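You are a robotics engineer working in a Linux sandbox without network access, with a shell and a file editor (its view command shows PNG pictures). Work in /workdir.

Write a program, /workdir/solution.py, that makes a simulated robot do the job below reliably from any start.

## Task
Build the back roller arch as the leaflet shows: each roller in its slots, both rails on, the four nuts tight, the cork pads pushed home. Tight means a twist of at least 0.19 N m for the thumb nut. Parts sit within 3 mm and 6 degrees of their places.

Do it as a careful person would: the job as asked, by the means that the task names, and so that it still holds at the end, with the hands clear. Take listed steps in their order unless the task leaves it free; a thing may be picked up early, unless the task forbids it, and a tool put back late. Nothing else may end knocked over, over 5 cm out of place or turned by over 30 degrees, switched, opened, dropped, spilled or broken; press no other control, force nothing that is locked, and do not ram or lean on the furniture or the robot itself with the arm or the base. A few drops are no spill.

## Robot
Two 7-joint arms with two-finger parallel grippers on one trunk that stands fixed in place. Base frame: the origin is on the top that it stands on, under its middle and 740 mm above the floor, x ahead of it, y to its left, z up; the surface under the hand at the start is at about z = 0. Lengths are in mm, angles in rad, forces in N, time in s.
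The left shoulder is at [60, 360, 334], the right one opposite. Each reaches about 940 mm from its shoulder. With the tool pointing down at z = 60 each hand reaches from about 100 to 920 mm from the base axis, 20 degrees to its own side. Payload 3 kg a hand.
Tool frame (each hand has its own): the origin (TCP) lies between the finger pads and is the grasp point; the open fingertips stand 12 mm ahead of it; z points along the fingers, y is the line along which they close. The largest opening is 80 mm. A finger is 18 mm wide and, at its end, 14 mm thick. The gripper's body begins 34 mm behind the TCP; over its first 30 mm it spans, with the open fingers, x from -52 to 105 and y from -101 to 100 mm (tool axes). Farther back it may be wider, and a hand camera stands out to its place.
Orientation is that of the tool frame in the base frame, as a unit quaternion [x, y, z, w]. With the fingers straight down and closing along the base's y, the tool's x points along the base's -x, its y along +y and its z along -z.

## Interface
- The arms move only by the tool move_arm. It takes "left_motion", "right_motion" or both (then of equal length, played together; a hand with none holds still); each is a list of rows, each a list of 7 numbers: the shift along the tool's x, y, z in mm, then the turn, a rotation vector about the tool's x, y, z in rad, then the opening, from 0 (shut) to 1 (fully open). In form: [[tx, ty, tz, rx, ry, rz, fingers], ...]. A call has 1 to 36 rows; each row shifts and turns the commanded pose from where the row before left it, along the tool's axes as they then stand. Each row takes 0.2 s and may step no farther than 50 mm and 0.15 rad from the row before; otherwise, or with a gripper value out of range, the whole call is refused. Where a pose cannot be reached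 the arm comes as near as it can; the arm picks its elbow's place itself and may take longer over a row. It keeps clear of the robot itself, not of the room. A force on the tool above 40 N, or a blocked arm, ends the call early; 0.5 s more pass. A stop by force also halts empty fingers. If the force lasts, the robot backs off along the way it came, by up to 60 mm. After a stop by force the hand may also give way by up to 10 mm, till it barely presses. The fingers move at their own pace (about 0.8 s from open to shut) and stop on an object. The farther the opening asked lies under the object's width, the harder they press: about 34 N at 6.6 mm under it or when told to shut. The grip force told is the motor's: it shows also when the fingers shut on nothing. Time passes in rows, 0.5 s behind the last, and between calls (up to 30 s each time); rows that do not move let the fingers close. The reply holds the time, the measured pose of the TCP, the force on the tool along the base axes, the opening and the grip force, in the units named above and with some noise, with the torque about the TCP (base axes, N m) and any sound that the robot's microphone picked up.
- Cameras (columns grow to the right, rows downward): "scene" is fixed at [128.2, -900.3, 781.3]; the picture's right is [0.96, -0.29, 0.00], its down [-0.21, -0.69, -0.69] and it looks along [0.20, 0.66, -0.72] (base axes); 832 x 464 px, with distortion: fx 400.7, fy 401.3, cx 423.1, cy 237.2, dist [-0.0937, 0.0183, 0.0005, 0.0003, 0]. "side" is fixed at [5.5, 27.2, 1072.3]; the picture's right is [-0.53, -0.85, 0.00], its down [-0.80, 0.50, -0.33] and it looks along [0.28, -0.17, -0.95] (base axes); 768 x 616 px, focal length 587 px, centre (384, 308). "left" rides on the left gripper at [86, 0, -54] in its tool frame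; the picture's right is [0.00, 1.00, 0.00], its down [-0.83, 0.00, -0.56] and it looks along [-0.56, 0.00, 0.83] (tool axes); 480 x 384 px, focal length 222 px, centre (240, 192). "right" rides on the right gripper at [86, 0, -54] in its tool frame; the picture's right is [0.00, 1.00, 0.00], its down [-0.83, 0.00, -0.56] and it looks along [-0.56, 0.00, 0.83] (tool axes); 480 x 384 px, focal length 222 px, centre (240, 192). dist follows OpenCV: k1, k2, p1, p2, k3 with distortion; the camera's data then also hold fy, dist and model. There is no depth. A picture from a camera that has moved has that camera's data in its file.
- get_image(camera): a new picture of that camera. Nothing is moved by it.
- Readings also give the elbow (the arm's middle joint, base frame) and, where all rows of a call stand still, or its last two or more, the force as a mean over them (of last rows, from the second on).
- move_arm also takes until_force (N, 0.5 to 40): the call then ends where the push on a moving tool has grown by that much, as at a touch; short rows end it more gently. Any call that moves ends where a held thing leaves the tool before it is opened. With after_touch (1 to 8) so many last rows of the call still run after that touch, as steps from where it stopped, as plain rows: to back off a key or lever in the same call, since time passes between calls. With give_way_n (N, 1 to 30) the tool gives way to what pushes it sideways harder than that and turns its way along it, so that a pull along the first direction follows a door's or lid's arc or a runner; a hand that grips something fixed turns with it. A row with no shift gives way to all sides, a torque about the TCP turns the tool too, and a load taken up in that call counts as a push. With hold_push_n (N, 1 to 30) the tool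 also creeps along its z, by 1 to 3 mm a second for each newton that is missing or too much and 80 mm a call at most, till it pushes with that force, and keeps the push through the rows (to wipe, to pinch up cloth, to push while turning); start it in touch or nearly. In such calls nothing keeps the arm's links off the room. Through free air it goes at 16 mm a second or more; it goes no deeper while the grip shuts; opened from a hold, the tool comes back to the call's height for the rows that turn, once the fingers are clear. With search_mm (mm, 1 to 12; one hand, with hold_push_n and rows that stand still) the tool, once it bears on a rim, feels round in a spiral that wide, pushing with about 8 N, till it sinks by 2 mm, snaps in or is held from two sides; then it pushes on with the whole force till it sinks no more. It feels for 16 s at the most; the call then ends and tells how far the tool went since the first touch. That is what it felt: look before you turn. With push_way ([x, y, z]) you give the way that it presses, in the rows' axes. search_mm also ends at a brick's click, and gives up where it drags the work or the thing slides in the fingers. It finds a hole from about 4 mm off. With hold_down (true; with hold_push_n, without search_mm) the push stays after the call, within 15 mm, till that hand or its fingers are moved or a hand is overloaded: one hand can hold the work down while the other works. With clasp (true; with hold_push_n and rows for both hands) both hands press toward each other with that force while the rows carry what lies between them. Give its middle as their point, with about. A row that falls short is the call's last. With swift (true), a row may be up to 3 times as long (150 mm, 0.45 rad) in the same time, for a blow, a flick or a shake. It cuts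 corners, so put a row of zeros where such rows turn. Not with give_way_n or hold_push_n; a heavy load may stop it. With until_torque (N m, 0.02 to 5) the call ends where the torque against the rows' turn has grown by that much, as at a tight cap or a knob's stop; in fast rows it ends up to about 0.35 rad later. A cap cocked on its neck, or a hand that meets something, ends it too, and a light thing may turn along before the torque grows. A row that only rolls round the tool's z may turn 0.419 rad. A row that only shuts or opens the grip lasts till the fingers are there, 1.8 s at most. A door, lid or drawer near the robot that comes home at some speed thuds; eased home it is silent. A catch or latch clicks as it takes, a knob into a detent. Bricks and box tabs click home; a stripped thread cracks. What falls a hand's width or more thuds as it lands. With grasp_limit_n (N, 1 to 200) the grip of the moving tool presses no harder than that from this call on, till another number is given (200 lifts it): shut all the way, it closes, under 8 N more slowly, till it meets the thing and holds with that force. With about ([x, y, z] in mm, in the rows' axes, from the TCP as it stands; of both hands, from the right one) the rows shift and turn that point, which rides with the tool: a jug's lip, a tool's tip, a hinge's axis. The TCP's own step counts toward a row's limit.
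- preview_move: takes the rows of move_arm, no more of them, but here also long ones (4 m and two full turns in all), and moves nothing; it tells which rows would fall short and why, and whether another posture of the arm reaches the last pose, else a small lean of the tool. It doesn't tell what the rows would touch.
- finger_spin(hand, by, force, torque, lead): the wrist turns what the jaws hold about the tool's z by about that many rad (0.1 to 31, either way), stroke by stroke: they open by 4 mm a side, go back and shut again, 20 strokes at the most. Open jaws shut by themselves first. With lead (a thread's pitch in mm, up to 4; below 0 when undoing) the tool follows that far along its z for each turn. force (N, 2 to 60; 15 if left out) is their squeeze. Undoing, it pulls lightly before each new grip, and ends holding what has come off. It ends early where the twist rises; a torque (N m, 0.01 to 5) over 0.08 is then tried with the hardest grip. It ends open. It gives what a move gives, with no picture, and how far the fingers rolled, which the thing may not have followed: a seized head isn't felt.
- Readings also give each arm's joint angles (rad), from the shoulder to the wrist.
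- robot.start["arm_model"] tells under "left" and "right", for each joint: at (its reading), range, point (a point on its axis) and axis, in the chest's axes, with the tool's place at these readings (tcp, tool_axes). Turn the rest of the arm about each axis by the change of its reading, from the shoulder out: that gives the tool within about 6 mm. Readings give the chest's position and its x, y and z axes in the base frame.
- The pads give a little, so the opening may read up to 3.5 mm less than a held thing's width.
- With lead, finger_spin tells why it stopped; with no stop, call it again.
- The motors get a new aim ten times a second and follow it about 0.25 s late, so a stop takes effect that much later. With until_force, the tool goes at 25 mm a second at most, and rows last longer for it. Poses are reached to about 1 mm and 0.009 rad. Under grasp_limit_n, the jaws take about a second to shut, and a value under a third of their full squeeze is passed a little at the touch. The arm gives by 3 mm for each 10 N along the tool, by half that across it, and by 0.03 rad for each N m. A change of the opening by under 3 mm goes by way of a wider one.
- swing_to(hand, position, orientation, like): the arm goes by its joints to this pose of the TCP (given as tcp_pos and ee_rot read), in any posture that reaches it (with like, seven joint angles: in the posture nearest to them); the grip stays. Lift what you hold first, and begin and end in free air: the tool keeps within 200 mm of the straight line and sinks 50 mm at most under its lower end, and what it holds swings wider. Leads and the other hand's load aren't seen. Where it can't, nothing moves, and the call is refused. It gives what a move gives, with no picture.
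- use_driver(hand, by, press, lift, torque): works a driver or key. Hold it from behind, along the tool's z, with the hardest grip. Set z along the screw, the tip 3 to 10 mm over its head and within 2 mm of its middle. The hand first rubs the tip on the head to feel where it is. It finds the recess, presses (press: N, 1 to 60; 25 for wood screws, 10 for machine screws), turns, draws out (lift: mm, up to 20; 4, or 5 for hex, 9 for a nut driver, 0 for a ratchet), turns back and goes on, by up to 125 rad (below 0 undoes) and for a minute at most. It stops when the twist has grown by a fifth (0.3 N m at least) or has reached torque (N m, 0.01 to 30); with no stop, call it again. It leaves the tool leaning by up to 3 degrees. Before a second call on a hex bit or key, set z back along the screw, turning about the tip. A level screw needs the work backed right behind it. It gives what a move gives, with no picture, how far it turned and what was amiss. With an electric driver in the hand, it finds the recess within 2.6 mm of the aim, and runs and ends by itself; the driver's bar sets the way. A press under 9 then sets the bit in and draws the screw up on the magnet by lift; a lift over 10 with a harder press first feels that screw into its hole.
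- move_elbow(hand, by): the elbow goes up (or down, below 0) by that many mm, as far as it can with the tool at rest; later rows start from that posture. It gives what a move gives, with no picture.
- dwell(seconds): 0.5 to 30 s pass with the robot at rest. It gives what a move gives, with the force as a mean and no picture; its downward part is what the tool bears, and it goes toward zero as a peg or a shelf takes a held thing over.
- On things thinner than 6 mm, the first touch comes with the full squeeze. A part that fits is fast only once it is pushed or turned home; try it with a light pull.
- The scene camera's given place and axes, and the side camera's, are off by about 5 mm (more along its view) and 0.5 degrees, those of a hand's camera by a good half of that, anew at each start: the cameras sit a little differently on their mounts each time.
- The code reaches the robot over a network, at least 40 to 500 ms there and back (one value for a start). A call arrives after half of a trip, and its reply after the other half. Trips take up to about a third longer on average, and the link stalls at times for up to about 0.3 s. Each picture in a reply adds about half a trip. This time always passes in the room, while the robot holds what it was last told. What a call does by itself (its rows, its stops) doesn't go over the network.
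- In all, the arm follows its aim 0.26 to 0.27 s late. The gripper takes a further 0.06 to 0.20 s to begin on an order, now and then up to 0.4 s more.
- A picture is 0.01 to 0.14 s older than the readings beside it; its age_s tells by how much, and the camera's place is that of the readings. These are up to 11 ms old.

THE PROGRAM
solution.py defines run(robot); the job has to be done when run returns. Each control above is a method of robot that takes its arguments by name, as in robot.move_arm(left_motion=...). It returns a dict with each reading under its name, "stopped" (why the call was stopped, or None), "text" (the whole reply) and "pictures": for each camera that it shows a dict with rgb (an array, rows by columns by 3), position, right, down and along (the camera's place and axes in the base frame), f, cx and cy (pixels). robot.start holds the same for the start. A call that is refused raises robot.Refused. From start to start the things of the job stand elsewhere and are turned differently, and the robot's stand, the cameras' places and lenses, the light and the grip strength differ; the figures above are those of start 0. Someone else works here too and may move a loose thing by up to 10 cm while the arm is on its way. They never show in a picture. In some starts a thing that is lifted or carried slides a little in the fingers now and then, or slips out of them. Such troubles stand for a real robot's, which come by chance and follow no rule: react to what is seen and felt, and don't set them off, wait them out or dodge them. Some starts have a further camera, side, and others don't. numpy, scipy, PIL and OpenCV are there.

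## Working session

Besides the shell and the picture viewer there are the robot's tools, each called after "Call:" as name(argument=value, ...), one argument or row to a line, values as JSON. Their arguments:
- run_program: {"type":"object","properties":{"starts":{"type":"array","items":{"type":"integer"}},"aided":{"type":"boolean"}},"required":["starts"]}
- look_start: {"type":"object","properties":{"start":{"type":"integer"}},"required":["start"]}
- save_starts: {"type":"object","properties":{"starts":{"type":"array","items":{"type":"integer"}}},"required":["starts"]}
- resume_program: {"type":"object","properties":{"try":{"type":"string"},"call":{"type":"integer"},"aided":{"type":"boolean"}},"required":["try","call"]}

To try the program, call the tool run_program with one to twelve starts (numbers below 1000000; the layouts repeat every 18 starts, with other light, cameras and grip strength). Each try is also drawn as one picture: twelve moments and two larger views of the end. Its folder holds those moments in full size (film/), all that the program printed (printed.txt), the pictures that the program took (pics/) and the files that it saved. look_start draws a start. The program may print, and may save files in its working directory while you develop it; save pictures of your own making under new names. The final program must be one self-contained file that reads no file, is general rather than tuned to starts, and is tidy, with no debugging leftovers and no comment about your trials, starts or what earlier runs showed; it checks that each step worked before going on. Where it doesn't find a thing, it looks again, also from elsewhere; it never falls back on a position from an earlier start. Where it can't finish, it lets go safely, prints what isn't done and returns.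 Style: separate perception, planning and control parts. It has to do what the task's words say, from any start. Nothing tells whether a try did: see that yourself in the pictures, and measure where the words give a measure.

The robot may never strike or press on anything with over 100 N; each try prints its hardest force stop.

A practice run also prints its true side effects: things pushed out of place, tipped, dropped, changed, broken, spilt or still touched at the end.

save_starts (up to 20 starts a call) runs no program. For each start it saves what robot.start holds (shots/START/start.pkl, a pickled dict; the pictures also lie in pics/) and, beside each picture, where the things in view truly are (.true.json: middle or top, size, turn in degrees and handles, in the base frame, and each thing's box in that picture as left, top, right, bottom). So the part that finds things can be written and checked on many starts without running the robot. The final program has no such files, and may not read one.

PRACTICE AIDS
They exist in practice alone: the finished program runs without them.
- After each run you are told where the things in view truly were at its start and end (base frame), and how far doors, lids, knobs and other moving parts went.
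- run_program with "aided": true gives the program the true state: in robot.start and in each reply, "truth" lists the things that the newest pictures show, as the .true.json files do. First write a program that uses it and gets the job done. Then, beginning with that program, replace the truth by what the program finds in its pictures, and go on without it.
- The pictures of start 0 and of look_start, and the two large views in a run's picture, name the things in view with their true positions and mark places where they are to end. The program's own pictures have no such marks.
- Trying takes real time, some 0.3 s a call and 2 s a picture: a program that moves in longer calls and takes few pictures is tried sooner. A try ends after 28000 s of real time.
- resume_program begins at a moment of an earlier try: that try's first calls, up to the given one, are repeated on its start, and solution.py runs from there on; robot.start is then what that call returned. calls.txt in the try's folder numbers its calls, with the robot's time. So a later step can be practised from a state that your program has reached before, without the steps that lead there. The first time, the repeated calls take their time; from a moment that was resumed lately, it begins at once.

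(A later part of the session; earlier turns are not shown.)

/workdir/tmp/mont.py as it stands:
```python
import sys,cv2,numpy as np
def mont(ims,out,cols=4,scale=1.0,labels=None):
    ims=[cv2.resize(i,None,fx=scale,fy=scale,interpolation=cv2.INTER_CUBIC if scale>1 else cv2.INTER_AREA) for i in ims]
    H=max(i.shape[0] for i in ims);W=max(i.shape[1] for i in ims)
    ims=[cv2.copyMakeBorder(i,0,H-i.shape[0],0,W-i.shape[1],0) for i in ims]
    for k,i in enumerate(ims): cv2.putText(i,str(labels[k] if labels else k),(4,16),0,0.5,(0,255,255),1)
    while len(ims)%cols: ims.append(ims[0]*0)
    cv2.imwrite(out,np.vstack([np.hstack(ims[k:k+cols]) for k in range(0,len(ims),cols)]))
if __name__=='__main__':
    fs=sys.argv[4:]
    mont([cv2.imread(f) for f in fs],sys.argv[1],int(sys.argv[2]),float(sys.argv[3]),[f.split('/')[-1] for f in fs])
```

```bash
cd /workdir; sed -n 1,420p src/55_grips.py
```

```text
# ======================================================================================
# Planning: how a part gets to its seat
# ======================================================================================

RAISE, RUN_UP, STAND_OFF, LEAST_GAP = 50.0, 8.0, 110.0, 1.5
DRUM_WIDTH, STUB_WIDTH, PAD_DIAGONAL = 35.0, 7.5, 38.0
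SCREWING_HEIGHT, NUT_PITCHES = 57.5, (0, -20, 20, 30, -34, 40, 48, 52)
MEETING_SPOTS = [(300, 0, 200), (420, 0, 200), (320, 0, 320), (440, 0, 320)]
READY = np.array([0.3, 0.2, 0.0, 2.2, 0.0, 0.7, -0.8])
PARKED = np.array([0.45, -0.15, -1.5, 2.25, 0.0, 1.0, 0.0])

Option = namedtuple('Option', 'cost pose')
Reach = namedtuple('Reach', 'cost side tool opening backed raised')
Meeting = namedtuple('Meeting', 'cost side tool joints backed')
Transfer = namedtuple('Transfer', 'cost body pick put seat place', defaults=3 * [None])
Shove = namedtuple('Shove', 'cost body start way')
Handover = namedtuple('Handover', 'cost body give take place')


def cheapest(plans):
    return min(filter(None, plans), key=lambda plan: plan.cost, default=None)


def by_cost(plans):
    return sorted(plans, key=lambda plan: plan.cost)


def is_steep(tool):
    return abs(tool[2, 0]) < 0.48


def backed(tool, rise=40):
    """From where the empty hand comes to a pose: straight down, and the last bit along its fingers or its pads."""
    closing = tool[:3, 1]
    return shift(*rise * UP + 20 * (-tool[:3, 2] if is_steep(tool) else unit(UP - closing[2] * closing))) @ tool


def raised(tool):
    """From where the loaded hand comes to a pose."""
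    return shift(z=RAISE) @ tool


def low_grip(x, pitch, height=1.2):
    """A grip with the fingertips just over the table."""
    tool = shift(x) @ turn(y=pitch) @ DOWN @ shift(z=-4)
    return shift(z=height - hand_floor(tool, 0)) @ tool


class Handling(NamedTuple):
    width: float    # between the fingers that hold the part
    opening: float  # between those that fetch it
    release: float  # between those that leave it at its seat
    clear: float    # over its seat, where it doesn't touch the frame yet
    caught: float   # over its seat, where it surely is in its slots or on its studs or pegs
    drop: float     # over its seat, where it is let go
    grips: list     # poses of the tool on the part
    turns: list     # those that leave the part as it is
    headings: list  # in which it can be pushed over the table
    heights: list   # at which the fingertips can push it
    ends: list = ()         # at which it can be pinched to drag it
    rescues: list = ()      # grips on its side or underside, from which it is passed to the other hand
    thickness: float = 0.0  # between the fingers that hold it by a grip on its side


def rescues(x, z, slope, depth, pitches, cost=0.0):
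    """Grips on the sides and the underside of a part, about a point that lies so high over the table then."""
    return [Option(cost + abs(pitch) / 20 + abs(lean) / 5,
                   shift(x, 0, z) @ turn(y=slope) @ turn(x=roll) @ shift(z=abs(lean) / 2 - depth)
                   @ low_grip(0, pitch, 1.5) @ turn(x=lean))
            for roll in (90, 180, 270) for pitch in pitches for lean in both_ways(0, 10)]


def pad_rescues():
    """First the grips near a pad's end, which leave room for the other hand; last the shallow and the askew ones."""
    square = [grip for x, pitch, cost in ((26, 40, 0), (-26, -33, 0), (26, 20, 7), (-26, -20, 7), (0, 0, 8))
              for grip in rescues(x, 14, 0, 13, [pitch], cost)]
    return by_cost(square + [Option(12 + 10 * bool(roll % 90) + abs(x) / 12 + back / 2 + abs(pitch) / 20,
                                    shift(x, 0, 13) @ turn(x=roll) @ turn(y=pitch) @ shift(z=back) @ DOWN)
                             for roll in np.arange(0, 360, 22.5) for x in both_ways(0, 22) for back in (1, 5, 8)
                             for pitch in both_ways(0, 20)])


FLIPS = [Option(0, turn(z=yaw)) for yaw in (0, 180)]
PUSHING = [Option(abs(tilt) / 10 + abs(lean) / 20 + (lean > 0) + yaw % 90 / 15,
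                  turn(x=tilt) @ turn(y=lean) @ turn(z=yaw) @ DOWN @ shift(z=-FINGERTIP))
           for tilt in both_ways(0, 15, 30, 45) for lean in (0, -15, -35, 15)
           for yaw in (90, 270, 0, 180, 45, 135, 225, 315)]
HANDLING = {
    **dict.fromkeys(ROLLERS, Handling(
        width=13.3, opening=28, release=20, clear=34, caught=6.5, drop=1.5,
        grips=by_cost([Option(abs(pitch) / 4 + back / 3, turn(y=pitch) @ shift(z=back) @ DOWN)
                       for pitch in both_ways(0, 4, 8) for back in (0, 6)]
                      + [Option(3 + abs(x) / 15 + abs(pitch) / 15, shift(x) @ turn(y=pitch) @ shift(z=4) @ DOWN)
                         for x in both_ways(35, 72) for pitch in both_ways(0, 20) if x * pitch > -1000]),
        turns=by_cost(Option(abs(roll) / 15, turn(x=roll) @ flip.pose)
                      for roll in both_ways(0, 8, 16, 24) for flip in FLIPS),
        headings=[0, 180], heights=[8], ends=[(x, 0, 0) for x in both_ways(68)])),
    RAIL: Handling(
        width=17.7, opening=28, release=24, clear=26, caught=15.5, drop=12,
        grips=by_cost(Option(abs(roll) / 4 + abs(x) / 30 + back / 6,
                             shift(x, 0, arch(x) + RAIL_THICKNESS / 2) @ turn(x=roll) @ shift(z=back) @ DOWN)
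                      for x in both_ways(22, 60) for roll in both_ways(0, 6, 11, 16, 21) for back in (3.5, 6.5)
                      if abs(x) < 30 or not roll),
        turns=FLIPS, headings=[0, 180], heights=[2.5, 17, 27], ends=[(x, 0, 3) for x in both_ways(170)], thickness=6.5,
        rescues=by_cost(grip for x in both_ways(55, 90) for grip in rescues(
            x, arch(x) + RAIL_THICKNESS / 2, 0.237 * x, 9, (0, 20, -20, 40), abs(x) / 18 - 3))),
    NUT: Handling(
        width=25.2, opening=40, release=32, clear=18, caught=11, drop=9,
        grips=by_cost(Option(abs(pitch) / 10, low_grip(min(pitch / 6, 6), pitch)) for pitch in NUT_PITCHES),
        turns=by_cost(Option(3 * bool(k % 3), turn(z=35 * k)) for k in range(72)),
        headings=list(range(0, 360, 45)), heights=[4]),
    PAD: Handling(
        width=33.4, opening=46, release=39, clear=16, caught=6.5, drop=4,
        grips=by_cost([Option(abs(pitch) / 4 + height / 5, low_grip(0, pitch, height))
                       for pitch in both_ways(0, 7) for height in (2, 6)]
                      + [Option(1 + abs(pitch) / 10 + abs(x) / 15, low_grip(x, pitch))
                         for x in both_ways(0, 24) for pitch in (0, -20, 20, 40) if x or pitch]),
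        turns=FLIPS, headings=[0, 90, 180, 270], heights=[4], ends=[(x, 0, 14) for x in both_ways(34)], thickness=27.6,
        rescues=pad_rescues())}


def grip_width(kind, grip):
    """How far apart the fingers are when they hold a part, with the tool at this pose on it."""
    handling = HANDLING[kind]
    if kind in ROLLERS and abs(grip[0, 3]) > 20:
        return DRUM_WIDTH if abs(grip[0, 3]) < 55 else STUB_WIDTH
    return handling.thickness if handling.rescues and abs(grip[2, 1]) > 0.7 else handling.width


def is_askew(kind, grip):
    """Whether the fingers meet a nut or a pad at a slant, so that it may turn between them."""
    slant = abs(grip[2, 1])
    return slant > 0.3 and (kind is NUT or (kind is PAD and slant < 0.95))


def opening_for(kind, grip):
    width = PAD_DIAGONAL if kind is PAD and is_askew(kind, grip) else grip_width(kind, grip)
    return HANDLING[kind].opening - HANDLING[kind].width + width


def is_held(kind, in_hand, gap):
    """Whether the gap between the fingers fits a part at this pose in them."""
    grip = inverse(in_hand)
    return gap > NUT_HEIGHT / 3 if is_askew(kind, grip) else abs(gap - grip_width(kind, grip)) < 3


def suits_seat(kind, grip):
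    """Whether a part can be built in by a grip: a nut has to be held straight, a roller by its middle."""
    return angle(grip.pose[:3, 2], -UP) < 1 if kind is NUT else grip_width(kind, grip.pose) == HANDLING[kind].width


def needs_handover(kind, grip):
    return bool(HANDLING[kind].rescues) and grip.pose[2, 2] > -0.5 and not is_askew(kind, grip.pose)


def way_down(kind, in_hand):
    """The pose in which a part in an odd grip can be laid on the table: a nut as upright as can be, others flat."""
    places = [turn(y=pitch) @ DOWN @ in_hand for pitch in range(-32, 49, 2)]
    place = kind.lying(max(places, key=lambda place: place[2, 2] if kind is NUT else -abs(place[2, 0])))
    return shift(z=max(0, 1.2 - hand_floor(place @ inverse(in_hand), 0))) @ place


def nut_rescues(place):
    """Grips on a nut that lies at a place in any way, first those by which it can be turned farthest upright."""
    knurl, lowest = apply(place, (0, 0, 10)), max(0, apply(place, NUT.corners)[:, 2].min())
    floor, grips = shift(*knurl[:2], lowest) @ turn(z=heading(NUT.levelled(place))), []
    skews = both_ways(0, 15, 40, 65, 90) if abs(place[2, 2]) < 0.98 else (0,)
    for yaw, skew, pitch, height in itertools.product((90, -90), skews, NUT_PITCHES, (1.2, 3.5)):
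        grip = inverse(place) @ floor @ turn(z=yaw + skew) @ low_grip(0, pitch, height)
        tilt = angle(way_down(NUT, inverse(grip))[:3, 2], UP)
        regrips = (tilt > 22) + (tilt > 102) + (15 < abs(skew) < 90)
        grips.append(Option(5 * regrips + tilt / 12 + abs(pitch) / 40 + height / 2, grip))
    return by_cost(grips)


def hands_gap(a, b, opening):
    """How far apart two hands at these tool poses are."""
    hand = hand_shape(opening)
    return hand.gaps(apply(inverse(a) @ b, hand.sparse)).min()


class PartPlanner:
    """Plans the next move of one part: onto a seat, or else to where it can be gripped better.

    Tool poses near those that failed before cost extra, so that a new try differs from the last.
    """
    DISTANCES = range(20, 300, 20)

    def __init__(self, scene, arms, failures, body, seats=(), ignored=()):
        self.scene, self.arms, self.failures, self.body, self.seats = scene, arms, failures, body, seats
        self.handling, self.obstacles = HANDLING.get(body.kind), Obstacles(scene.clouds(body, *ignored))
        self.others, self.seatings, self.passes = scene.others(body, *ignored), {}, {}

    def arm_planner(self, side):
        return ArmPlanner(self.arms[side], READY, self.obstacles, self.arms[OTHER[side]], PARKED)

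    def mistrust(self, side, tool):
        return sum(3 + 3 * (turned < 4) for other in self.failures[side]
                   for distance, turned in [difference(tool, other)] if distance < 4)

    def reach(self, side, tool, cost, opening=0):
        """The postures with which one arm comes to a tool pose and leaves it, or None."""
        planner, postures = self.arm_planner(side), []
        amid = planner.posture(between(tool, between(backed(tool), raised(tool), 0.5), 0.6), pull=0.1)
        for end in (tool, backed(tool), raised(tool)):
            found = amid and planner.posture(end, amid[0], within=0.6, pull=3)
            if not found:
                return None
            postures.append(found[0])
        cost += max(amid[1], *planner.strain(np.array(postures))) + self.mistrust(side, tool)
        return Reach(cost, side, tool, opening, *postures[1:])

    def crowding(self, poses):
        """The cost of the hand's least gap at these pairs of tool pose and opening; None if there is no room."""
        gap = 10.0
        for tool, opening in poses:
            if hand_floor(tool, opening) < 0.9 or (gap := self.obstacles.hand_gap(tool, opening, gap)) < LEAST_GAP:
                return None
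        return 10 / gap - 1

    def hold(self, side, place, grip, opening=None):
        """The best way for an arm to hold the part by a grip while the part is at a place, or None."""
        best, kind = None, self.body.kind
        opening, width = opening or opening_for(kind, grip.pose), grip_width(kind, grip.pose)
        between_drums = kind in ROLLERS and width != DRUM_WIDTH
        if length(place[:2, 3] - self.arms[side].shoulder[:2]) > 1000:
            return None
        for cost, twist in self.handling.turns:
            if best and best.cost < cost + 0.8:
                break
            tool = place @ twist @ grip.pose
            if (between_drums and not is_steep(tool)) or self.crowding([(tool, opening)]) is None:
                continue
            crowding = self.crowding([(tool, opening), (tool @ shift(z=-10), opening)]
                                     + [(backed(tool, up), opening) for up in (0, 12, 40)]
                                     + [(shift(z=up) @ tool, width) for up in (12, 30, RAISE)])
            if crowding is not None and not (best and best.cost < cost + crowding + 0.3):
                best = cheapest([best, self.reach(side, tool, cost + crowding, opening)])
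        return best

    def picks(self, place, grips):
        """Pairs of grip and reach by which the part can be taken from a place, in the order of the grips."""
        return ((grip, pick) for grip in grips for side in SIDES
                if (pick := self.hold(side, place, grip)))

    def grips_at(self, place):
        """The grips that suit the way in which the part has fallen."""
        if self.body.kind is NUT:
            return nut_rescues(place)
        grips = by_cost([*self.handling.grips, *self.handling.rescues])
        return [grip for grip in grips if (place @ grip.pose)[2, 2] < -0.5]

    def put(self, side, grip, seat):
        """The best way for an arm to bring the part to a seat, or None. A nut needs room to be turned there."""
        put = self.hold(side, shift(z=self.handling.drop) @ self.scene.frame.pose @ seat, grip, self.handling.release)
        if not put or self.body.kind is not NUT:
            return put
        back, on = self.arm_planner(side).free_roll(put.raised, RAISE)
        return put._replace(cost=put.cost + 6 / (on - back)) if on - back > 0.7 else None

    def seating(self, side, grip):
        """The best way to a seat for the part in this grip, with that seat, or None."""
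        if (side, id(grip)) not in self.seatings:
            seats = self.seats if suits_seat(self.body.kind, grip) else ()
            pairs = [(put, seat) for seat in seats if (put := self.put(side, grip, seat))]
            self.seatings[side, id(grip)] = min(pairs, key=lambda pair: pair[0].cost, default=None)
        return self.seatings[side, id(grip)]

    def direct(self, place):
        """The best transfer from a place straight to a seat, or None."""
        best = None
        for grip, side in itertools.product(self.handling.grips, SIDES):
            if (not best or grip.cost + 0.8 < best.cost) and (seating := self.seating(side, grip)):
                cost = grip.cost + seating[0].cost
                if (not best or cost < best.cost) and (pick := self.hold(side, place, grip)):
                    best = cheapest([best, Transfer(cost + pick.cost, self.body, pick, *seating)])
        return best

    def room_around(self, place):
        """How far the part would lie from everything else, up to a few centimetres."""
        points = apply(place, self.body.kind.sparse)
        return min(self.obstacles.gaps(points).min(),
                   *(length(points[:, :2] - arm.shoulder[:2]).min() - BASE_RADIUS for arm in self.arms.values()))

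    def free_places(self, sides, rest):
        """Open places on the table for the part at this rest, first those that are handiest for these arms."""
        kind, room = self.body.kind, self.scene.room
        spots = room.grid[::5, ::5][room.bare[::5, ::5]]
        costs = length(spots - self.body.middle[:2]) / 400 + 4 * room.hazards(spots)
        for z, reach in ((15, 70), (70, 110)):
            costs -= self.obstacles.gaps(np.c_[spots, np.full(len(spots), z)], reach) / 20
        for side in sides:
            costs += ((length(spots - self.arms[side].shoulder[:2]) - 500) / 170) ** 4
        tried = []
        for spot in spots[np.argsort(costs)]:
            if len(tried) < 40 and all(length(spot - other) > 55 for other in tried):
                tried.append(spot)
                for yaw in range(0, rest.span, 30):
                    place = shift(*spot) @ turn(z=yaw) @ rest.pose
                    if (room.is_bare(apply(place, kind.sparse))
                            and all(self.room_around(shift(z=up) @ place) > 20 for up in (0, 35, 70, 105))):
                        yield place

    def staging(self, side, grip, keep_free=None):
        """The best transfer, once the part is in this grip, to a place from which it can go on, or None.

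        The place is to lie well away from the points in keep_free.
        """
        seaters = [seating[0] for either in SIDES for other in self.handling.grips[:4]
                   if (seating := self.seating(either, other))]
        found = []
        for place in self.free_places({side, cheapest(seaters).side if seaters else side}, self.body.kind.rest):
            if keep_free is not None and cKDTree(keep_free).query(apply(place, self.body.kind.sparse))[0].min() < 130:
                continue
            put = self.hold(side, shift(z=3) @ place, grip)
            onward = put and (self.direct(place) if self.seats else put)
            if onward:
                found.append(Transfer(5 + put.cost + onward.cost, self.body, None, put, None, place))
            if len(found) >= 6:
                break
        return cheapest(found)

    def aside(self, keep_free=None):
        """The best transfer from where the part lies to another place on the table, or None."""
        picks = list(itertools.islice(self.picks(self.body.pose, self.handling.grips), 4))
        grip, pick = min(picks, key=lambda pair: pair[0].cost + pair[1].cost, default=(None, None))
        move = pick and self.staging(pick.side, grip, keep_free)
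        return move and move._replace(cost=move.cost + grip.cost + pick.cost, pick=pick)

    def meeting(self, side, tool, other_joints=PARKED):
        """An arm's postures at a tool pose in the air and drawn back from it, clear of the other arm, or None."""
        if min(self.obstacles.hand_gap(tool, WIDEST), hand_floor(tool, WIDEST)) < FAR:
            return None
        planner = ArmPlanner(self.arms[side], READY, self.obstacles, self.arms[OTHER[side]], other_joints)
        back = planner.posture(tool @ shift(z=-STAND_OFF), pull=0.1)
        there = back and self.arm_planner(side).posture(tool, back[0], within=0.7, pull=3)
        if not there:
            return None
        cost = max(back[1], planner.strain(there[0])) + 60 / planner.arm_gaps(back[0][None])[0] - 2
        return Meeting(cost + self.mistrust(side, tool), side, tool, there[0], back[0])

    def takers(self, side, grip):
        """The other hand's best grips that are a quarter turn nearer to the part's top and leave room for this one."""
        options, from_below = [], grip.pose[2, 2] > 0.5
        from_side = [one for one in self.handling.rescues if abs(one.pose[2, 2]) < 0.1]
        for other, flip in itertools.product(from_side if from_below else self.handling.grips, FLIPS):
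            taker = flip.pose @ other.pose
            gap = min(hands_gap(grip.pose @ shift(z=-mine), taker @ shift(z=-its), self.handling.opening)
                      for mine, its in ((0, 0), (40, 0), (0, 40)))
            if gap > 22:
                seating = not from_below and self.seating(OTHER[side], other)
                options.append(Option(other.cost + 150 / gap + min(seating[0].cost if seating else 3, 3), taker))
        return by_cost(options)[:6]

    def handovers(self, side, grip, taker):
        """Ways to pass the part between two grips, with both hands pointing inwards, ahead and down."""
        mine, its = grip.pose[:3, 2], taker.pose[:3, 2]
        up, leftwards = -unit(mine + its), unit(its - mine) * (1 if side == 'left' else -1)
        centred = inverse(pose(between(grip.pose, taker.pose, 0.5)[:3, 3],
                               np.column_stack([np.cross(leftwards, up), leftwards, up])))
        for spot, lean, yaw in itertools.product(MEETING_SPOTS, (0, 25, 50), (0, -25, 25)):
            place = shift(*spot) @ turn(z=yaw) @ turn(y=-lean) @ centred
            give = self.room_around(place) >= FAR and self.meeting(side, place @ grip.pose)
            take = give and self.meeting(OTHER[side], place @ taker.pose, give.joints)
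            give = take and self.meeting(side, place @ grip.pose, take.joints)
            part = as_balls(apply(place, self.body.kind.sparse))
            if give and all(ball_gaps(part, self.arm_planner(one.side).robot_balls(one.joints)) > 50
                            for one in (give, take)):
                yield Handover(taker.cost + give.cost + take.cost + spot[2] / 100, self.body, give, take, place)

    def handover(self, side, grip):
        """The best way to pass the part from this grip to the other hand, or None."""
        if (side, id(grip)) not in self.passes:
            self.passes[side, id(grip)] = cheapest(way for taker in self.takers(side, grip)
                                                   for way in self.handovers(side, grip, taker))
        return self.passes[side, id(grip)]

    def rescue(self, place):
        """The best way to pick the part up from a place where it has fallen, with no plan yet for after, or None."""
        best = None
        for grip, pick in itertools.islice(self.picks(place, self.grips_at(place)), 6):
            cost = 10 + grip.cost + pick.cost / 2
            if needs_handover(self.body.kind, grip):
                if best and best.cost < cost + 5:
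                    continue
                cost += handover.cost / 3 if (handover := self.handover(pick.side, grip)) else 12
            best = cheapest([best, Transfer(cost, self.body, pick)])
        return best

    def tumble(self, side, grip):
        """The best transfer that lays the part down, though not upright, where it is easy to pick up, or None."""
        found = []
        for place in self.free_places({side}, Rest(way_down(self.body.kind, inverse(grip.pose)), 360)):
            put = self.hold(side, shift(z=3) @ place, grip)
            if put and (onward := self.rescue(self.body.kind.settled(place))):
                found.append(Transfer(put.cost + onward.cost, self.body, None, put, None, place))
            if len(found) >= 8:
                break
        return cheapest(found)

    def pushes(self, direction):
        """Tool poses from which the shut fingertips can push the part in a direction, the plainest first."""
        cloud, facing = self.body.cloud, turn(z=np.degrees(np.arctan2(direction[1], direction[0])))
        behind = self.body.middle - (self.body.kind.radius + 60) * direction
        for cost, (attitude, height) in by_cost(Option(cost + height / 6, (attitude, height))
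                                                for cost, attitude in PUSHING for height in self.handling.heights):
            tool = shift(*behind[:2], height - hand_floor(attitude, 0)) @ facing @ attitude
            for _ in range(25):
                local = apply(inverse(tool), cloud)
                gaps = hand_shape(0).gaps(local)
                tool = shift(*gaps.min() * direction) @ tool
                if gaps.min() < 0.3:
                    touch = np.argmin(gaps)
                    off_centre = abs(np.cross(cloud[touch] - self.body.middle, direction)[2])
                    if local[touch, 2] > -20 and (self.body.kind is not NUT or off_centre <= 3):
                        yield Option(cost, shift(*-RUN_UP * direction) @ tool)
                    break
```

```bash
cd /workdir; cat runs/043_start240/printed.txt; grep -v cand runs/043_start240/log.txt | cut -c1-200 | head -120; cat dev/lib.py
```

```text
Setback: no way was found to fetch a ball roller.
Setback: no way was found to fetch a ball roller.
Setback: no way was found to fetch a ball roller.
Setback: no way was found to fetch a ball roller.
Setback: no way was found to fetch a ball roller.
Setback: no way was found to fetch a ball roller.
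Setback: no way was found to fetch a ball roller.
Setback: no way was found to fetch a ball roller.
Setback: no way was found to fetch a ball roller.
Setback: no way was found to fetch a ball roller.
Setback: no way was found to fetch a ball roller.
Setback: no way was found to fetch a ball roller.
Not done: 1 x ball roller not built in, 2 x smooth roller not built in, 2 x rail not built in, 4 x thumb nut not built in, 2 x cork pad not built in.
80 #51 found leaflet<505.8 -269.4 0.0|0.9 0.0 0.0> 0.89 0.35  ousts []
80 #51 found rail<195.3 -275.7 0.0|-81.7 0.0 -0.0> 0.76 0.14  ousts []
80 #51 found rail<432.2 -314.7 0.0|-90.8 0.0 0.0> 0.70 0.13  ousts []
80 #51 found ball roller<289.3 -515.8 24.0|-1.0 -0.0 0.0> 0.59 0.17  ousts []
80 #51 found smooth roller<287.7 -627.2 24.0|-0.9 0.0 -0.0> 0.57 0.19  ousts []
80 #51 found smooth roller<290.5 40.4 24.0|-1.5 -0.0 0.0> 0.39 0.22  ousts []
80 #51 found long rack<287.9 -600.2 0.0|-91.0 0.0 -0.0> 0.55 0.08  ousts []
80 #51 found short rack<289.8 40.4 0.0|89.6 -0.0 -0.0> 0.54 0.09  ousts []
80 #51 found cork pad<435.2 -36.3 -0.0|28.9 -0.0 0.0> 0.83 0.21  ousts []
80 #51 found cork pad<588.4 91.2 -0.0|2.7 -0.0 0.0> 0.73 0.35  ousts []
80 #51 found ridged roller<386.0 -781.6 18.0|60.8 -0.0 -0.0> 0.83 0.15  ousts []
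80 #51 found ridged roller<288.4 -572.1 24.0|-0.9 -0.0 0.0> 0.73 0.17  ousts []
80 #51 found ridged roller<305.0 130.2 18.0|48.1 -0.0 -0.0> 0.63 0.14  ousts []
80 #51 found thumb nut<490.7 -550.1 0.0|0.8 -0.0 -0.0> 0.70 0.16  ousts []
80 #51 found thumb nut<110.9 -487.9 -0.0|-0.3 -0.0 0.0> 0.73 0.16  ousts []
80 #51 found thumb nut<492.1 -612.7 -0.0|-0.2 0.0 -0.0> 0.67 0.19  ousts []
80 #51 found thumb nut<438.1 -633.4 -0.0|-1.2 -0.0 0.0> 0.66 0.24  ousts []
80 #51 PLAN Transfer ridged roller<386.0 -781.6 18.0|60.8 -0.0 -0.0> right <386.0 -781.6 18.0|60.8 -0.0 -0.0> -> [-80.   0.] <324.8 -207.3 55.8|0.8 0.0 -0.0> 1.11
113 #57   fit ridged roller<386.3 -781.4 18.0|60.9 0.0 -0.0> moved [0.41 0.05] sh 0.83 sup 0.79 col 0.92 spr 0.11 
132 #67   fit ridged roller<324.3 -207.1 154.4|0.7 0.3 -0.3> moved [0.70 0.32] sh 0.92 sup 0.92 col 0.93 spr 0.30 
132 #67   fit frame<325.9 -287.1 0.0|-89.3 -0.0 -0.0> moved [0.21 0.03] sh 0.80 sup 0.72 col 0.55 spr 0.08 
135 #70   fit ridged roller<324.5 -207.8 99.9|0.6 -0.6 -0.1> moved [0.40 0.53] sh 0.94 sup 0.92 col 0.93 spr 0.30 
135 #70   fit frame<325.8 -287.2 -0.0|-89.3 -0.0 -0.0> moved [0.16 0.01] sh 0.81 sup 0.77 col 0.51 spr 0.10 
141 #72   lowered [0.85] False
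146 #76   fit frame<325.9 -287.2 -0.0|-89.2 -0.0 -0.0> moved [0.07 0.03] sh 0.81 sup 0.76 col 0.53 spr 0.09 
146 #76   nudged 0.71 0.48
146 #76   fit ridged roller<324.6 -207.2 54.1|0.6 -0.1 -0.1> moved [0.28 0.20] sh 0.74 sup 0.69 col 0.91 spr 0.37 
146 #76   seat error [0.28 0.18]
146 #76 PLAN Transfer ridged roller<305.0 130.2 18.0|48.1 -0.0 -0.0> left <305.0 130.2 18.0|-131.9 0.0 0.0> -> [0. 0.] <325.9 -287.2 69.5|0.8 0.0 -0.0> 1.39
164 #84   fit ridged roller<304.6 129.8 18.0|48.2 -0.0 -0.0> moved [0.50 0.07] sh 0.77 sup 0.77 col 1.00 spr 0.12 
182 #94   fit ridged roller<325.3 -287.4 168.3|-179.2 0.0 -0.0> moved [0.51 0.08] sh 0.89 sup 0.89 col 0.96 spr 0.31 
182 #94   fit frame<326.1 -287.4 -0.0|-89.2 -0.0 -0.0> moved [0.31 0.04] sh 0.68 sup 0.57 col 0.87 spr 0.06 
186 #97   fit ridged roller<325.2 -288.4 112.8|-179.1 0.0 -0.0> moved [0.09 0.02] sh 0.87 sup 0.88 col 1.00 spr 0.31 
186 #97   fit frame<325.9 -287.2 -0.0|-89.2 -0.0 -0.0> moved [0.27 0.03] sh 0.68 sup 0.57 col 0.53 spr 0.08 
192 #99   lowered [0.71] False
196 #103   fit frame<325.9 -287.3 -0.0|-89.2 -0.0 -0.0> moved [0.12 0.03] sh 0.70 sup 0.61 col 0.62 spr 0.07 
196 #103   fit ridged roller<326.0 -287.5 68.1|0.7 0.0 0.4> moved [0.23 0.42] sh 0.75 sup 0.71 col 0.91 spr 0.34 
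196 #103   seat error [0.23 0.06]
196 #103 PLAN Transfer ridged roller<288.4 -572.1 24.0|-0.9 -0.0 0.0> right <288.4 -572.1 24.0|-0.9 -0.0 0.0> -> [80.  0.] <327.1 -367.3 55.8|0.8 0.0 24.0> 4.62
210 #109   fit ridged roller<288.7 -572.1 24.0|-0.9 -0.0 0.0> moved [0.21 0.05] sh 0.80 sup 0.79 col 0.86 spr 0.12 
226 #119   fit ridged roller<328.3 -367.3 156.8|0.7 -0.2 24.1> moved [0.66 0.28] sh 0.94 sup 0.93 col 0.86 spr 0.30 
226 #119   fit frame<326.0 -287.0 -0.0|-89.2 -0.0 -0.0> moved [0.28 0.01] sh 0.80 sup 0.72 col 0.69 spr 0.07 
229 #122   fit ridged roller<327.4 -366.1 99.2|0.7 -0.2 24.1> moved [0.06 0.18] sh 0.92 sup 0.92 col 0.87 spr 0.30 
229 #122   fit frame<325.9 -287.1 -0.0|-89.2 -0.0 -0.0> moved [0.08 0.00] sh 0.80 sup 0.74 col 0.47 spr 0.07 
235 #124   lowered [1.81] False
240 #128   fit frame<326.0 -286.9 -0.0|-89.2 -0.0 -0.0> moved [0.18 0.01] sh 0.80 sup 0.75 col 0.62 spr 0.07 
240 #128   fit ridged roller<326.2 -366.9 54.6|0.8 0.2 -0.6> moved [0.93 0.58] sh 0.86 sup 0.82 col 0.85 spr 0.36 
240 #128   seat error [0.93 0.15]
240 #128 PLAN Transfer ball roller<289.3 -515.8 24.0|-1.0 -0.0 0.0> right <289.3 -515.8 24.0|-0.4 4.0 8.0> -> [-40.   0.] <325.5 -246.9 66.1|0.2 4.0 -8.0> 5.49
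249 #133   fit ball roller<289.6 -516.1 24.0|-1.0 -0.0 0.0> moved [0.37 0.01] sh 0.66 sup 0.55 col 0.75 spr 0.18 
266 #143   fit ball roller<325.2 -246.9 166.6|0.7 -0.5 -16.0> moved [0.19 0.45] sh 0.92 sup 0.91 col 0.88 spr 3.44 
266 #143   fit frame<326.0 -287.2 -0.0|-89.3 -0.0 -0.0> moved [0.26 0.03] sh 0.76 sup 0.70 col 0.70 spr 0.06 
269 #146   fit ball roller<324.9 -247.4 108.7|0.7 1.1 -15.9> moved [0.29 0.86] sh 0.92 sup 0.91 col 0.84 spr 3.33 
269 #146   fit frame<325.7 -287.4 -0.0|-89.3 -0.0 -0.0> moved [0.39 0.01] sh 0.79 sup 0.74 col 0.59 spr 0.07 
275 #148   lowered [1.79] False
280 #152   fit frame<325.9 -287.2 -0.0|-89.3 -0.0 -0.0> moved [0.26 0.00] sh 0.81 sup 0.75 col 0.62 spr 0.06 
280 #152   nudged 0.70 0.50
280 #152   fit ball roller<325.3 -246.8 63.6|0.4 0.2 0.1> moved [1.09 0.37] sh 0.75 sup 0.65 col 0.72 spr 0.52 
280 #152   seat error [1.09 0.35]
321 #180   fit frame<325.8 -287.3 -0.0|-89.2 -0.0 -0.0> moved [0.06 0.02] sh 0.69 sup 0.65 col 0.94 spr 0.05 
321 #180   fit leaflet<506.0 -268.9 0.0|0.9 0.0 -0.0> moved [0.52 0.05] sh 0.92 sup 0.84 col 0.81 spr 0.24 
321 #180   fit rail<195.2 -274.8 -0.0|-81.7 0.0 0.0> moved [0.94 0.03] sh 0.82 sup 0.65 col 1.00 spr 0.26 
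321 #180   fit rail<432.2 -314.7 0.0|-90.8 0.0 0.0> moved [0.08 0.07] sh 0.76 sup 0.72 col 0.83 spr 0.16 
321 #180   fit smooth roller<287.4 -627.3 24.0|-1.1 0.0 -0.0> moved [0.30 0.27] sh 0.58 sup 0.52 col 0.90 spr 0.22 
321 #180   fit smooth roller<290.2 40.0 24.0|-2.3 -0.0 0.0> moved [0.43 0.83] sh 0.51 sup 0.49 col 0.93 spr 0.23 
321 #180   fit long rack<288.2 -599.7 0.0|-90.9 0.0 0.0> moved [0.59 0.05] sh 0.61 sup 0.47 col 0.93 spr 0.11 
321 #180   fit short rack<290.1 40.7 0.0|89.5 0.0 -0.0> moved [0.48 0.07] sh 0.64 sup 0.50 col 0.97 spr 0.11 
321 #180   fit cork pad<435.4 -36.3 -0.0|29.0 0.0 0.0> moved [0.21 0.13] sh 0.81 sup 0.79 col 1.00 spr 0.22 
321 #180   fit cork pad<589.0 91.1 -0.0|2.6 -0.0 0.0> moved [0.65 0.06] sh 0.71 sup 0.71 col 1.00 spr 0.33 
321 #180   fit thumb nut<491.0 -550.3 0.0|3.1 -0.0 -0.0> moved [0.33 2.27] sh 0.72 sup 0.70 col 0.97 spr 0.15 
321 #180   fit thumb nut<111.4 -487.9 -0.0|-0.6 -0.0 0.0> moved [0.47 0.23] sh 0.76 sup 0.74 col 0.93 spr 0.23 
321 #180   fit thumb nut<492.3 -612.6 -0.0|-3.9 0.0 -0.0> moved [0.26 3.70] sh 0.76 sup 0.75 col 0.98 spr 0.18 
321 #180   fit thumb nut<438.5 -633.4 0.0|-1.3 -0.0 0.0> moved [0.36 0.12] sh 0.72 sup 0.69 col 0.80 spr 0.16 
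321 #180   trace ball roller [  60. -132.   18.] 0.76
321 #180   trace ball roller [438.   288.    29.92] 0.42
340 #191 stray ball roller<54.5 -128.3 15.7|92.2 0.7 0.0> tilt 0.71 q0.51 s0.5 
340 #191 SETBACK no way was found to fetch a ball roller
395 #219   fit frame<325.8 -287.3 -0.0|-89.2 -0.0 -0.0> moved [0.08 0.02] sh 0.67 sup 0.62 col 0.95 spr 0.05 
395 #219   fit leaflet<505.7 -268.8 0.0|0.9 0.0 -0.0> moved [0.29 0.01] sh 0.87 sup 0.77 col 0.83 spr 0.17 
395 #219   fit rail<195.1 -275.3 -0.0|-81.7 0.0 0.0> moved [0.46 0.01] sh 0.80 sup 0.80 col 0.96 spr 0.18 
395 #219   fit rail<432.0 -314.7 0.0|-90.8 -0.0 0.0> moved [0.21 0.01] sh 0.76 sup 0.73 col 0.96 spr 0.16 
395 #219   fit smooth roller<287.1 -627.2 24.0|-1.2 0.0 -0.0> moved [0.30 0.02] sh 0.52 sup 0.54 col 0.89 spr 0.20 
395 #219   fit smooth roller<289.3 38.9 24.0|-0.7 -0.0 0.0> moved [1.42 1.54] sh 0.47 sup 0.49 col 0.89 spr 0.24 
395 #219   fit long rack<287.8 -599.6 0.0|-90.9 0.0 0.0> moved [0.47 0.10] sh 0.65 sup 0.50 col 0.96 spr 0.08 
395 #219   fit short rack<290.0 40.1 0.0|89.6 0.0 0.0> moved [0.60 0.11] sh 0.66 sup 0.54 col 0.98 spr 0.09 
395 #219   fit cork pad<435.1 -36.5 0.0|29.0 0.0 0.0> moved [0.38 0.02] sh 0.81 sup 0.77 col 1.00 spr 0.27 
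395 #219   fit cork pad<588.9 90.6 -0.0|2.8 -0.0 0.0> moved [0.51 0.14] sh 0.78 sup 0.74 col 1.00 spr 0.35 
395 #219   fit thumb nut<491.0 -550.0 0.0|3.3 -0.0 -0.0> moved [0.27 0.22] sh 0.68 sup 0.66 col 0.94 spr 0.16 
395 #219   fit thumb nut<110.9 -487.8 -0.0|-0.2 -0.0 0.0> moved [0.45 0.42] sh 0.72 sup 0.77 col 0.77 spr 0.23 
395 #219   fit thumb nut<492.2 -612.8 -0.0|-3.7 0.0 -0.0> moved [0.24 0.26] sh 0.72 sup 0.69 col 0.95 spr 0.16 
395 #219   fit thumb nut<438.2 -633.4 0.0|4.3 -0.0 0.0> moved [0.27 5.64] sh 0.72 sup 0.71 col 0.90 spr 0.16 
395 #219   fit ball roller<54.5 -129.7 15.7|92.8 0.7 0.0> moved [1.44 0.63] sh 0.39 sup 0.34 col 0.92 spr 0.55 
395 #219 SETBACK no way was found to fetch a ball roller
443 #247   fit frame<325.8 -287.3 -0.0|-89.2 -0.0 -0.0> moved [0.02 0.02] sh 0.73 sup 0.65 col 0.89 spr 0.05 
443 #247   fit leaflet<505.9 -269.3 0.0|1.0 0.0 -0.0> moved [0.54 0.09] sh 0.93 sup 0.89 col 0.79 spr 0.25 
443 #247   fit rail<195.3 -275.6 0.0|-81.7 0.0 0.0> moved [0.37 0.02] sh 0.85 sup 0.82 col 0.95 spr 0.20 
443 #247   fit rail<432.3 -314.8 0.0|-90.8 -0.0 0.0> moved [0.30 0.05] sh 0.73 sup 0.69 col 0.96 spr 0.16 
443 #247   fit smooth roller<287.6 -627.5 24.0|-1.2 0.0 -0.0> moved [0.54 0.03] sh 0.58 sup 0.53 col 0.86 spr 0.20 
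443 #247   fit smooth roller<290.2 40.2 24.0|0.9 -0.0 0.0> moved [1.60 1.66] sh 0.51 sup 0.49 col 0.91 spr 0.19 
443 #247   fit long rack<288.1 -599.8 0.0|-90.9 0.0 0.0> moved [0.35 0.06] sh 0.69 sup 0.49 col 0.89 spr 0.08 
443 #247   fit short rack<290.0 40.3 0.0|89.6 -0.0 0.0> moved [0.17 0.06] sh 0.63 sup 0.51 col 0.95 spr 0.09 
443 #247   fit cork pad<435.3 -36.3 -0.0|29.1 0.0 0.0> moved [0.33 0.08] sh 0.85 sup 0.79 col 0.99 spr 0.22 
443 #247   fit cork pad<588.9 91.2 -0.0|3.0 -0.0 0.0> moved [0.62 0.26] sh 0.76 sup 0.74 col 0.99 spr 0.31 
443 #247   fit thumb nut<490.7 -550.1 0.0|-5.3 -0.0 -0.0> moved [0.24 8.68] sh 0.74 sup 0.73 col 0.99 spr 0.19 
443 #247   fit thumb nut<110.8 -487.6 -0.0|0.3 -0.0 0.0> moved [0.29 0.41] sh 0.78 sup 0.74 col 0.90 spr 0.23 
443 #247   fit thumb nut<492.0 -612.7 -0.0|-3.8 -0.0 -0.0> moved [0.17 0.12] sh 0.73 sup 0.71 col 0.98 spr 0.19 
443 #247   fit thumb nut<438.5 -633.5 0.0|5.0 -0.0 0.0> moved [0.32 0.68] sh 0.75 sup 0.74 col 0.97 spr 0.17 
443 #247   fit ball roller<54.4 -129.9 15.7|91.9 0.7 0.0> moved [0.23 0.95] sh 0.49 sup 0.42 col 0.89 spr 0.26 
443 #247 SETBACK no way was found to fetch a ball roller
499 #274   fit frame<325.8 -287.3 -0.0|-89.2 -0.0 -0.0> moved [0.09 0.02] sh 0.71 sup 0.65 col 0.93 spr 0.05 
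499 #274   fit leaflet<505.8 -269.2 0.0|0.9 0.0 -0.0> moved [0.17 0.02] sh 0.96 sup 0.95 col 0.83 spr 0.36 
499 #274   fit rail<195.2 -275.5 0.0|-81.7 0.0 0.0> moved [0.10 0.02] sh 0.77 sup 0.76 col 0.98 spr 0.16 
499 #274   fit rail<432.3 -314.7 0.0|-90.8 0.0 0.0> moved [0.08 0.06] sh 0.80 sup 0.73 col 0.85 spr 0.17 
499 #274   fit smooth roller<287.7 -627.9 24.0|-1.4 0.0 -0.0> moved [0.33 0.24] sh 0.58 sup 0.55 col 0.83 spr 0.20 
499 #274   fit smooth roller<290.2 39.6 24.0|0.4 -0.0 0.0> moved [0.62 0.52] sh 0.47 sup 0.42 col 0.91 spr 0.20 
499 #274   fit long rack<288.0 -600.1 0.0|-90.9 0.0 -0.0> moved [0.30 0.01] sh 0.66 sup 0.50 col 0.85 spr 0.08 
499 #274   fit short rack<290.0 40.4 0.0|89.6 -0.0 0.0> moved [0.11 0.04] sh 0.63 sup 0.50 col 0.96 spr 0.09 
499 #274   fit cork pad<435.2 -36.3 0.0|29.0 0.0 0.0> moved [0.15 0.04] sh 0.72 sup 0.71 col 1.00 spr 0.28 
499 #274   fit cork pad<588.5 91.1 -0.0|2.7 -0.0 0.0> moved [0.38 0.36] sh 0.69 sup 0.69 col 1.00 spr 0.35 
499 #274   fit thumb nut<490.6 -550.4 0.0|-4.1 -0.0 -0.0> moved [0.40 1.29] sh 0.75 sup 0.72 col 0.99 spr 0.17 
import os
os.environ['OMP_NUM_THREADS']='1';os.environ['OPENBLAS_NUM_THREADS']='1'
import glob,sys,pickle,time,json
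sys.path.insert(0,'/workdir/tmp')
from mont import mont
for _f in sorted(glob.glob('/workdir/src/*.py')): exec(compile(open(_f).read(),_f,'exec'))
np.set_printoptions(precision=2,suppress=True,linewidth=170)
VERBOSE=[False]
def _fmt(a):
    if isinstance(a, np.ndarray) and a.shape == (4, 4):
        return '<%.1f %.1f %.1f|%.1f %.1f %.1f>' % (*a[:3, 3], *Rotation.from_matrix(a[:3, :3] @ (DOWN[:3, :3] if a[2, 2] < -0.2 else np.eye(3))).as_euler('ZYX', degrees=True))
    if isinstance(a, Body): return a.kind.name + _fmt(a.pose)
    if isinstance(a, (float, np.floating)): return '%.2f' % a
    if isinstance(a, (list, tuple)): return '[' + ' '.join(map(_fmt, a)) + ']'
    return str(a)
def note(*a):
    if VERBOSE[0]: print(*map(_fmt,a))
exec(open('/workdir/dev/trace.py').read().split('_TK =')[1].split('def note_plan')[0].join(['_TK =','']))
def pr(*a): print(*map(_fmt,a),flush=True)
def trace(run):
    out=[];f=open(glob.glob(f'/workdir/runs/{run}/trace.pkl')[0],'rb')
    while True:
        try: out.append(pickle.load(f))
        except Exception: return out
OTHER=dict(left='right',right='left')
TRUEKIND={'arch frame':FRAME,'smooth roller':SMOOTH,'ridged roller':RIDGED,'ball roller':BALL,'curved rail':RAIL,'cork pad':PAD,'thumb nut':NUT}
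def truebody(t):
    k=TRUEKIND[t['name']];T=turn(z=t['yaw']+(90 if k in ROLLERS or k is PAD else 0));T[:3,3]=t['centre']-k.middle
    return Body(k,T)
def truths(T):
    d={}
    for n,k,r in T:
        if isinstance(r,dict):
            for t in r.get('truth',[]):
                if t['name'] in TRUEKIND: d[t['name'],tuple(np.round(np.array(t['centre'])/1))]=truebody(t)
    return list(d.values())
def shots(T):
    out=[];last=T[0][2]
    for i,(n,k,r) in enumerate(T):
        if n=='get_image' and k['camera'] in SIDES:
            p=dict(r['pictures'][k['camera']]);p['rgb']=cv2.imdecode(p['rgb'],1);out.append((k['camera'],p,last,i))
        elif isinstance(r,dict) and 'left_tcp_pos' in r: last=r
    return out
SURVEYS=sorted([d.split('/')[-1] for d in glob.glob('/workdir/runs/009*')+glob.glob('/workdir/runs/01[01]_*')],key=lambda s:int(s.split('start')[1])%18)
def mkviews(T,cams=None):
    st=T[0][2];arms={s:Arm(st['arm_model'][s],st['chest position']) for s in SIDES};cams=cams or {s:Camera() for s in SIDES};V=[]
    for s,p,last,i in shots(T):
        o=OTHER[s];A=arms[s]
        balls=np.vstack([POLE,A.base,arms[o].base,arms[o].balls(last[o+'_joint angles']),A.balls(last[s+'_joint angles'])[A.part_of_ball<5]])
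        v=View(cams[s],p,last[s+'_tcp_pos'],last[s+'_finger_gap'],balls);v.call=i;v.side=s;v.truth=T[i][2].get('truth');V.append(v)
    return V,cams,arms
def overlay(v,bodies,sc=2):
    im=cv2.resize(v.image[...,::-1].astype(np.uint8),None,fx=sc,fy=sc,interpolation=cv2.INTER_CUBIC)
    for b in bodies:
        some=outline(b,v,[o for o in bodies if o is not b])
        if len(some)<1: continue
        m=match_edges(b,v,some,1.5)
        for q,d,w in zip(v.project(m.points),m.offsets,m.weights):
            cv2.circle(im,tuple((((q+.5)*sc-.5)*16).round().astype(int)),8,(0,255,0) if w>0.2 and abs(d)<0.6 else (0,0,255),-1,16,4)
    return im
cv2.setNumThreads(1)
KIND={k.name:k for k in (FRAME,*ROLLERS,RAIL,NUT,PAD,*RACKS,LEAFLET)}
def _lee(room):
    room.leeway=6*ndimage.distance_transform_edt(room.beyond|room.on_table&(room.heights==0))
def loadscene(i):
    B,room,arms=pickle.load(open(f'/workdir/tmp/scene{i}.pkl','rb'));S=Scene();S.bodies=[Body(KIND[n],p) for n,p in B];S.frame=S.bodies[0];S.room=room;vars(room).pop('cloud',None);vars(room).setdefault('beyond',room.grid[...,0]>735)
    _lee(room);return S,arms
def topview(S,sc=0.33,extra=()):
    r=S.room;im=np.zeros(r.heights.shape+(3,),np.uint8);im[r.bare]=(90,60,40)
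    col=cv2.applyColorMap(np.uint8(np.clip(r.heights,0,255)),cv2.COLORMAP_JET);im[r.heights>0]=col[r.heights>0]
    im=cv2.resize(im,None,fx=6*sc,fy=6*sc,interpolation=cv2.INTER_NEAREST)
    for P,c in [(b.cloud,(255,255,255)) for b in S.bodies]+[(e,(0,255,0)) for e in extra]:
        q=np.clip(((P[:,:2]-r.grid[0,0]+3)*sc).astype(int),0,np.array(im.shape[:2])-1);im[q[:,0],q[:,1]]=c
    return np.ascontiguousarray(im[::-1,::-1])
def scene_at(run,call):
    f=open(glob.glob(f'/workdir/runs/{run}/scenes.pkl')[0],'rb');room=Room.__new__(Room);vars(room).update(pickle.load(f));last=None
    while True:
        try: x=pickle.load(f)
        except Exception: break
        if x[0]<=call or last is None: last=x
    S=Scene();S.room=room;vars(room).setdefault('beyond',room.grid[...,0]>735)
    _lee(room)
    for n,p,s in last[1]:
        b=Body(KIND[n],p);S.bodies.append(b)
        if s is not None: b.seat=[q for q in STEPS[b.kind] if np.allclose(q,s)][0]
    S.frame=S.bodies[0]
    for s,(m,t) in last[2].items(): S.cameras[s].mount,S.cameras[s].tints=m,list(t)
    return S
def armsof(T):
    st=T[0][2];return {s:Arm(st['arm_model'][s],st['chest position']) for s in SIDES}
def state_at(T,call):
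    last=T[0][2]
    for n,k,r in T[:call+1]:
        if isinstance(r,dict) and 'left_tcp_pos' in r: last=r
    return last
def views_of(run,lo,hi,call=None):
    S=scene_at(run,call or lo);T=trace(run)
    T=[(n,k,r) if n!='get_image' or lo<=i<=hi else ('skip',k,'') for i,(n,k,r) in enumerate(T[:hi+1])]
    V,c,arms=mkviews(T,S.cameras);return S,V,arms
def hardcase(a):
    i,L,name=pickle.load(open(a,'rb'));S,arms=loadscene(i);S.bodies=[];K=KIND[name]
    for n,p,s in L:
        b=Body(KIND[n],p);S.bodies.append(b)
        if s is not None: b.seat=[q for q in STEPS[b.kind] if np.allclose(q,s)][0]
    S.frame=S.bodies[0];return S,arms,K
def show(p):
    if p is None: return 'None'
    return '%s %s %.0f'%(type(p).__name__,p.body.kind.name,p.cost)+(' way %s'%p.way.round() if isinstance(p,Shove) else '')
def jsonviews(run,n=None):
    d=glob.glob(f'/workdir/runs/{run}')[0]+'/pics/';arms=loadscene(0)[1];S=Scene();V=[]
    fs=sorted(glob.glob(d+'*_left.json')+glob.glob(d+'*_right.json'),key=lambda f:int(os.path.basename(f).split('_')[0]))[2:][:n]
    for f in fs:
        j=json.load(open(f));s=f[:-5].split('_')[-1];j['rgb']=cv2.imread(f[:-4]+'png')[...,::-1]
        R=np.column_stack([j['right'],j['down'],j['along']])@CAMERA_MOUNT[:3,:3].T;p=np.array(j['position'])-R@CAMERA_MOUNT[:3,3]
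        o=OTHER[s];v=View(S.cameras[s],j,p,80,np.vstack([POLE,arms[s].base,arms[o].base,arms[o].balls(PARKED)]));v.truth=None;v.side=s;V.append(v)
    return S,V,arms
```

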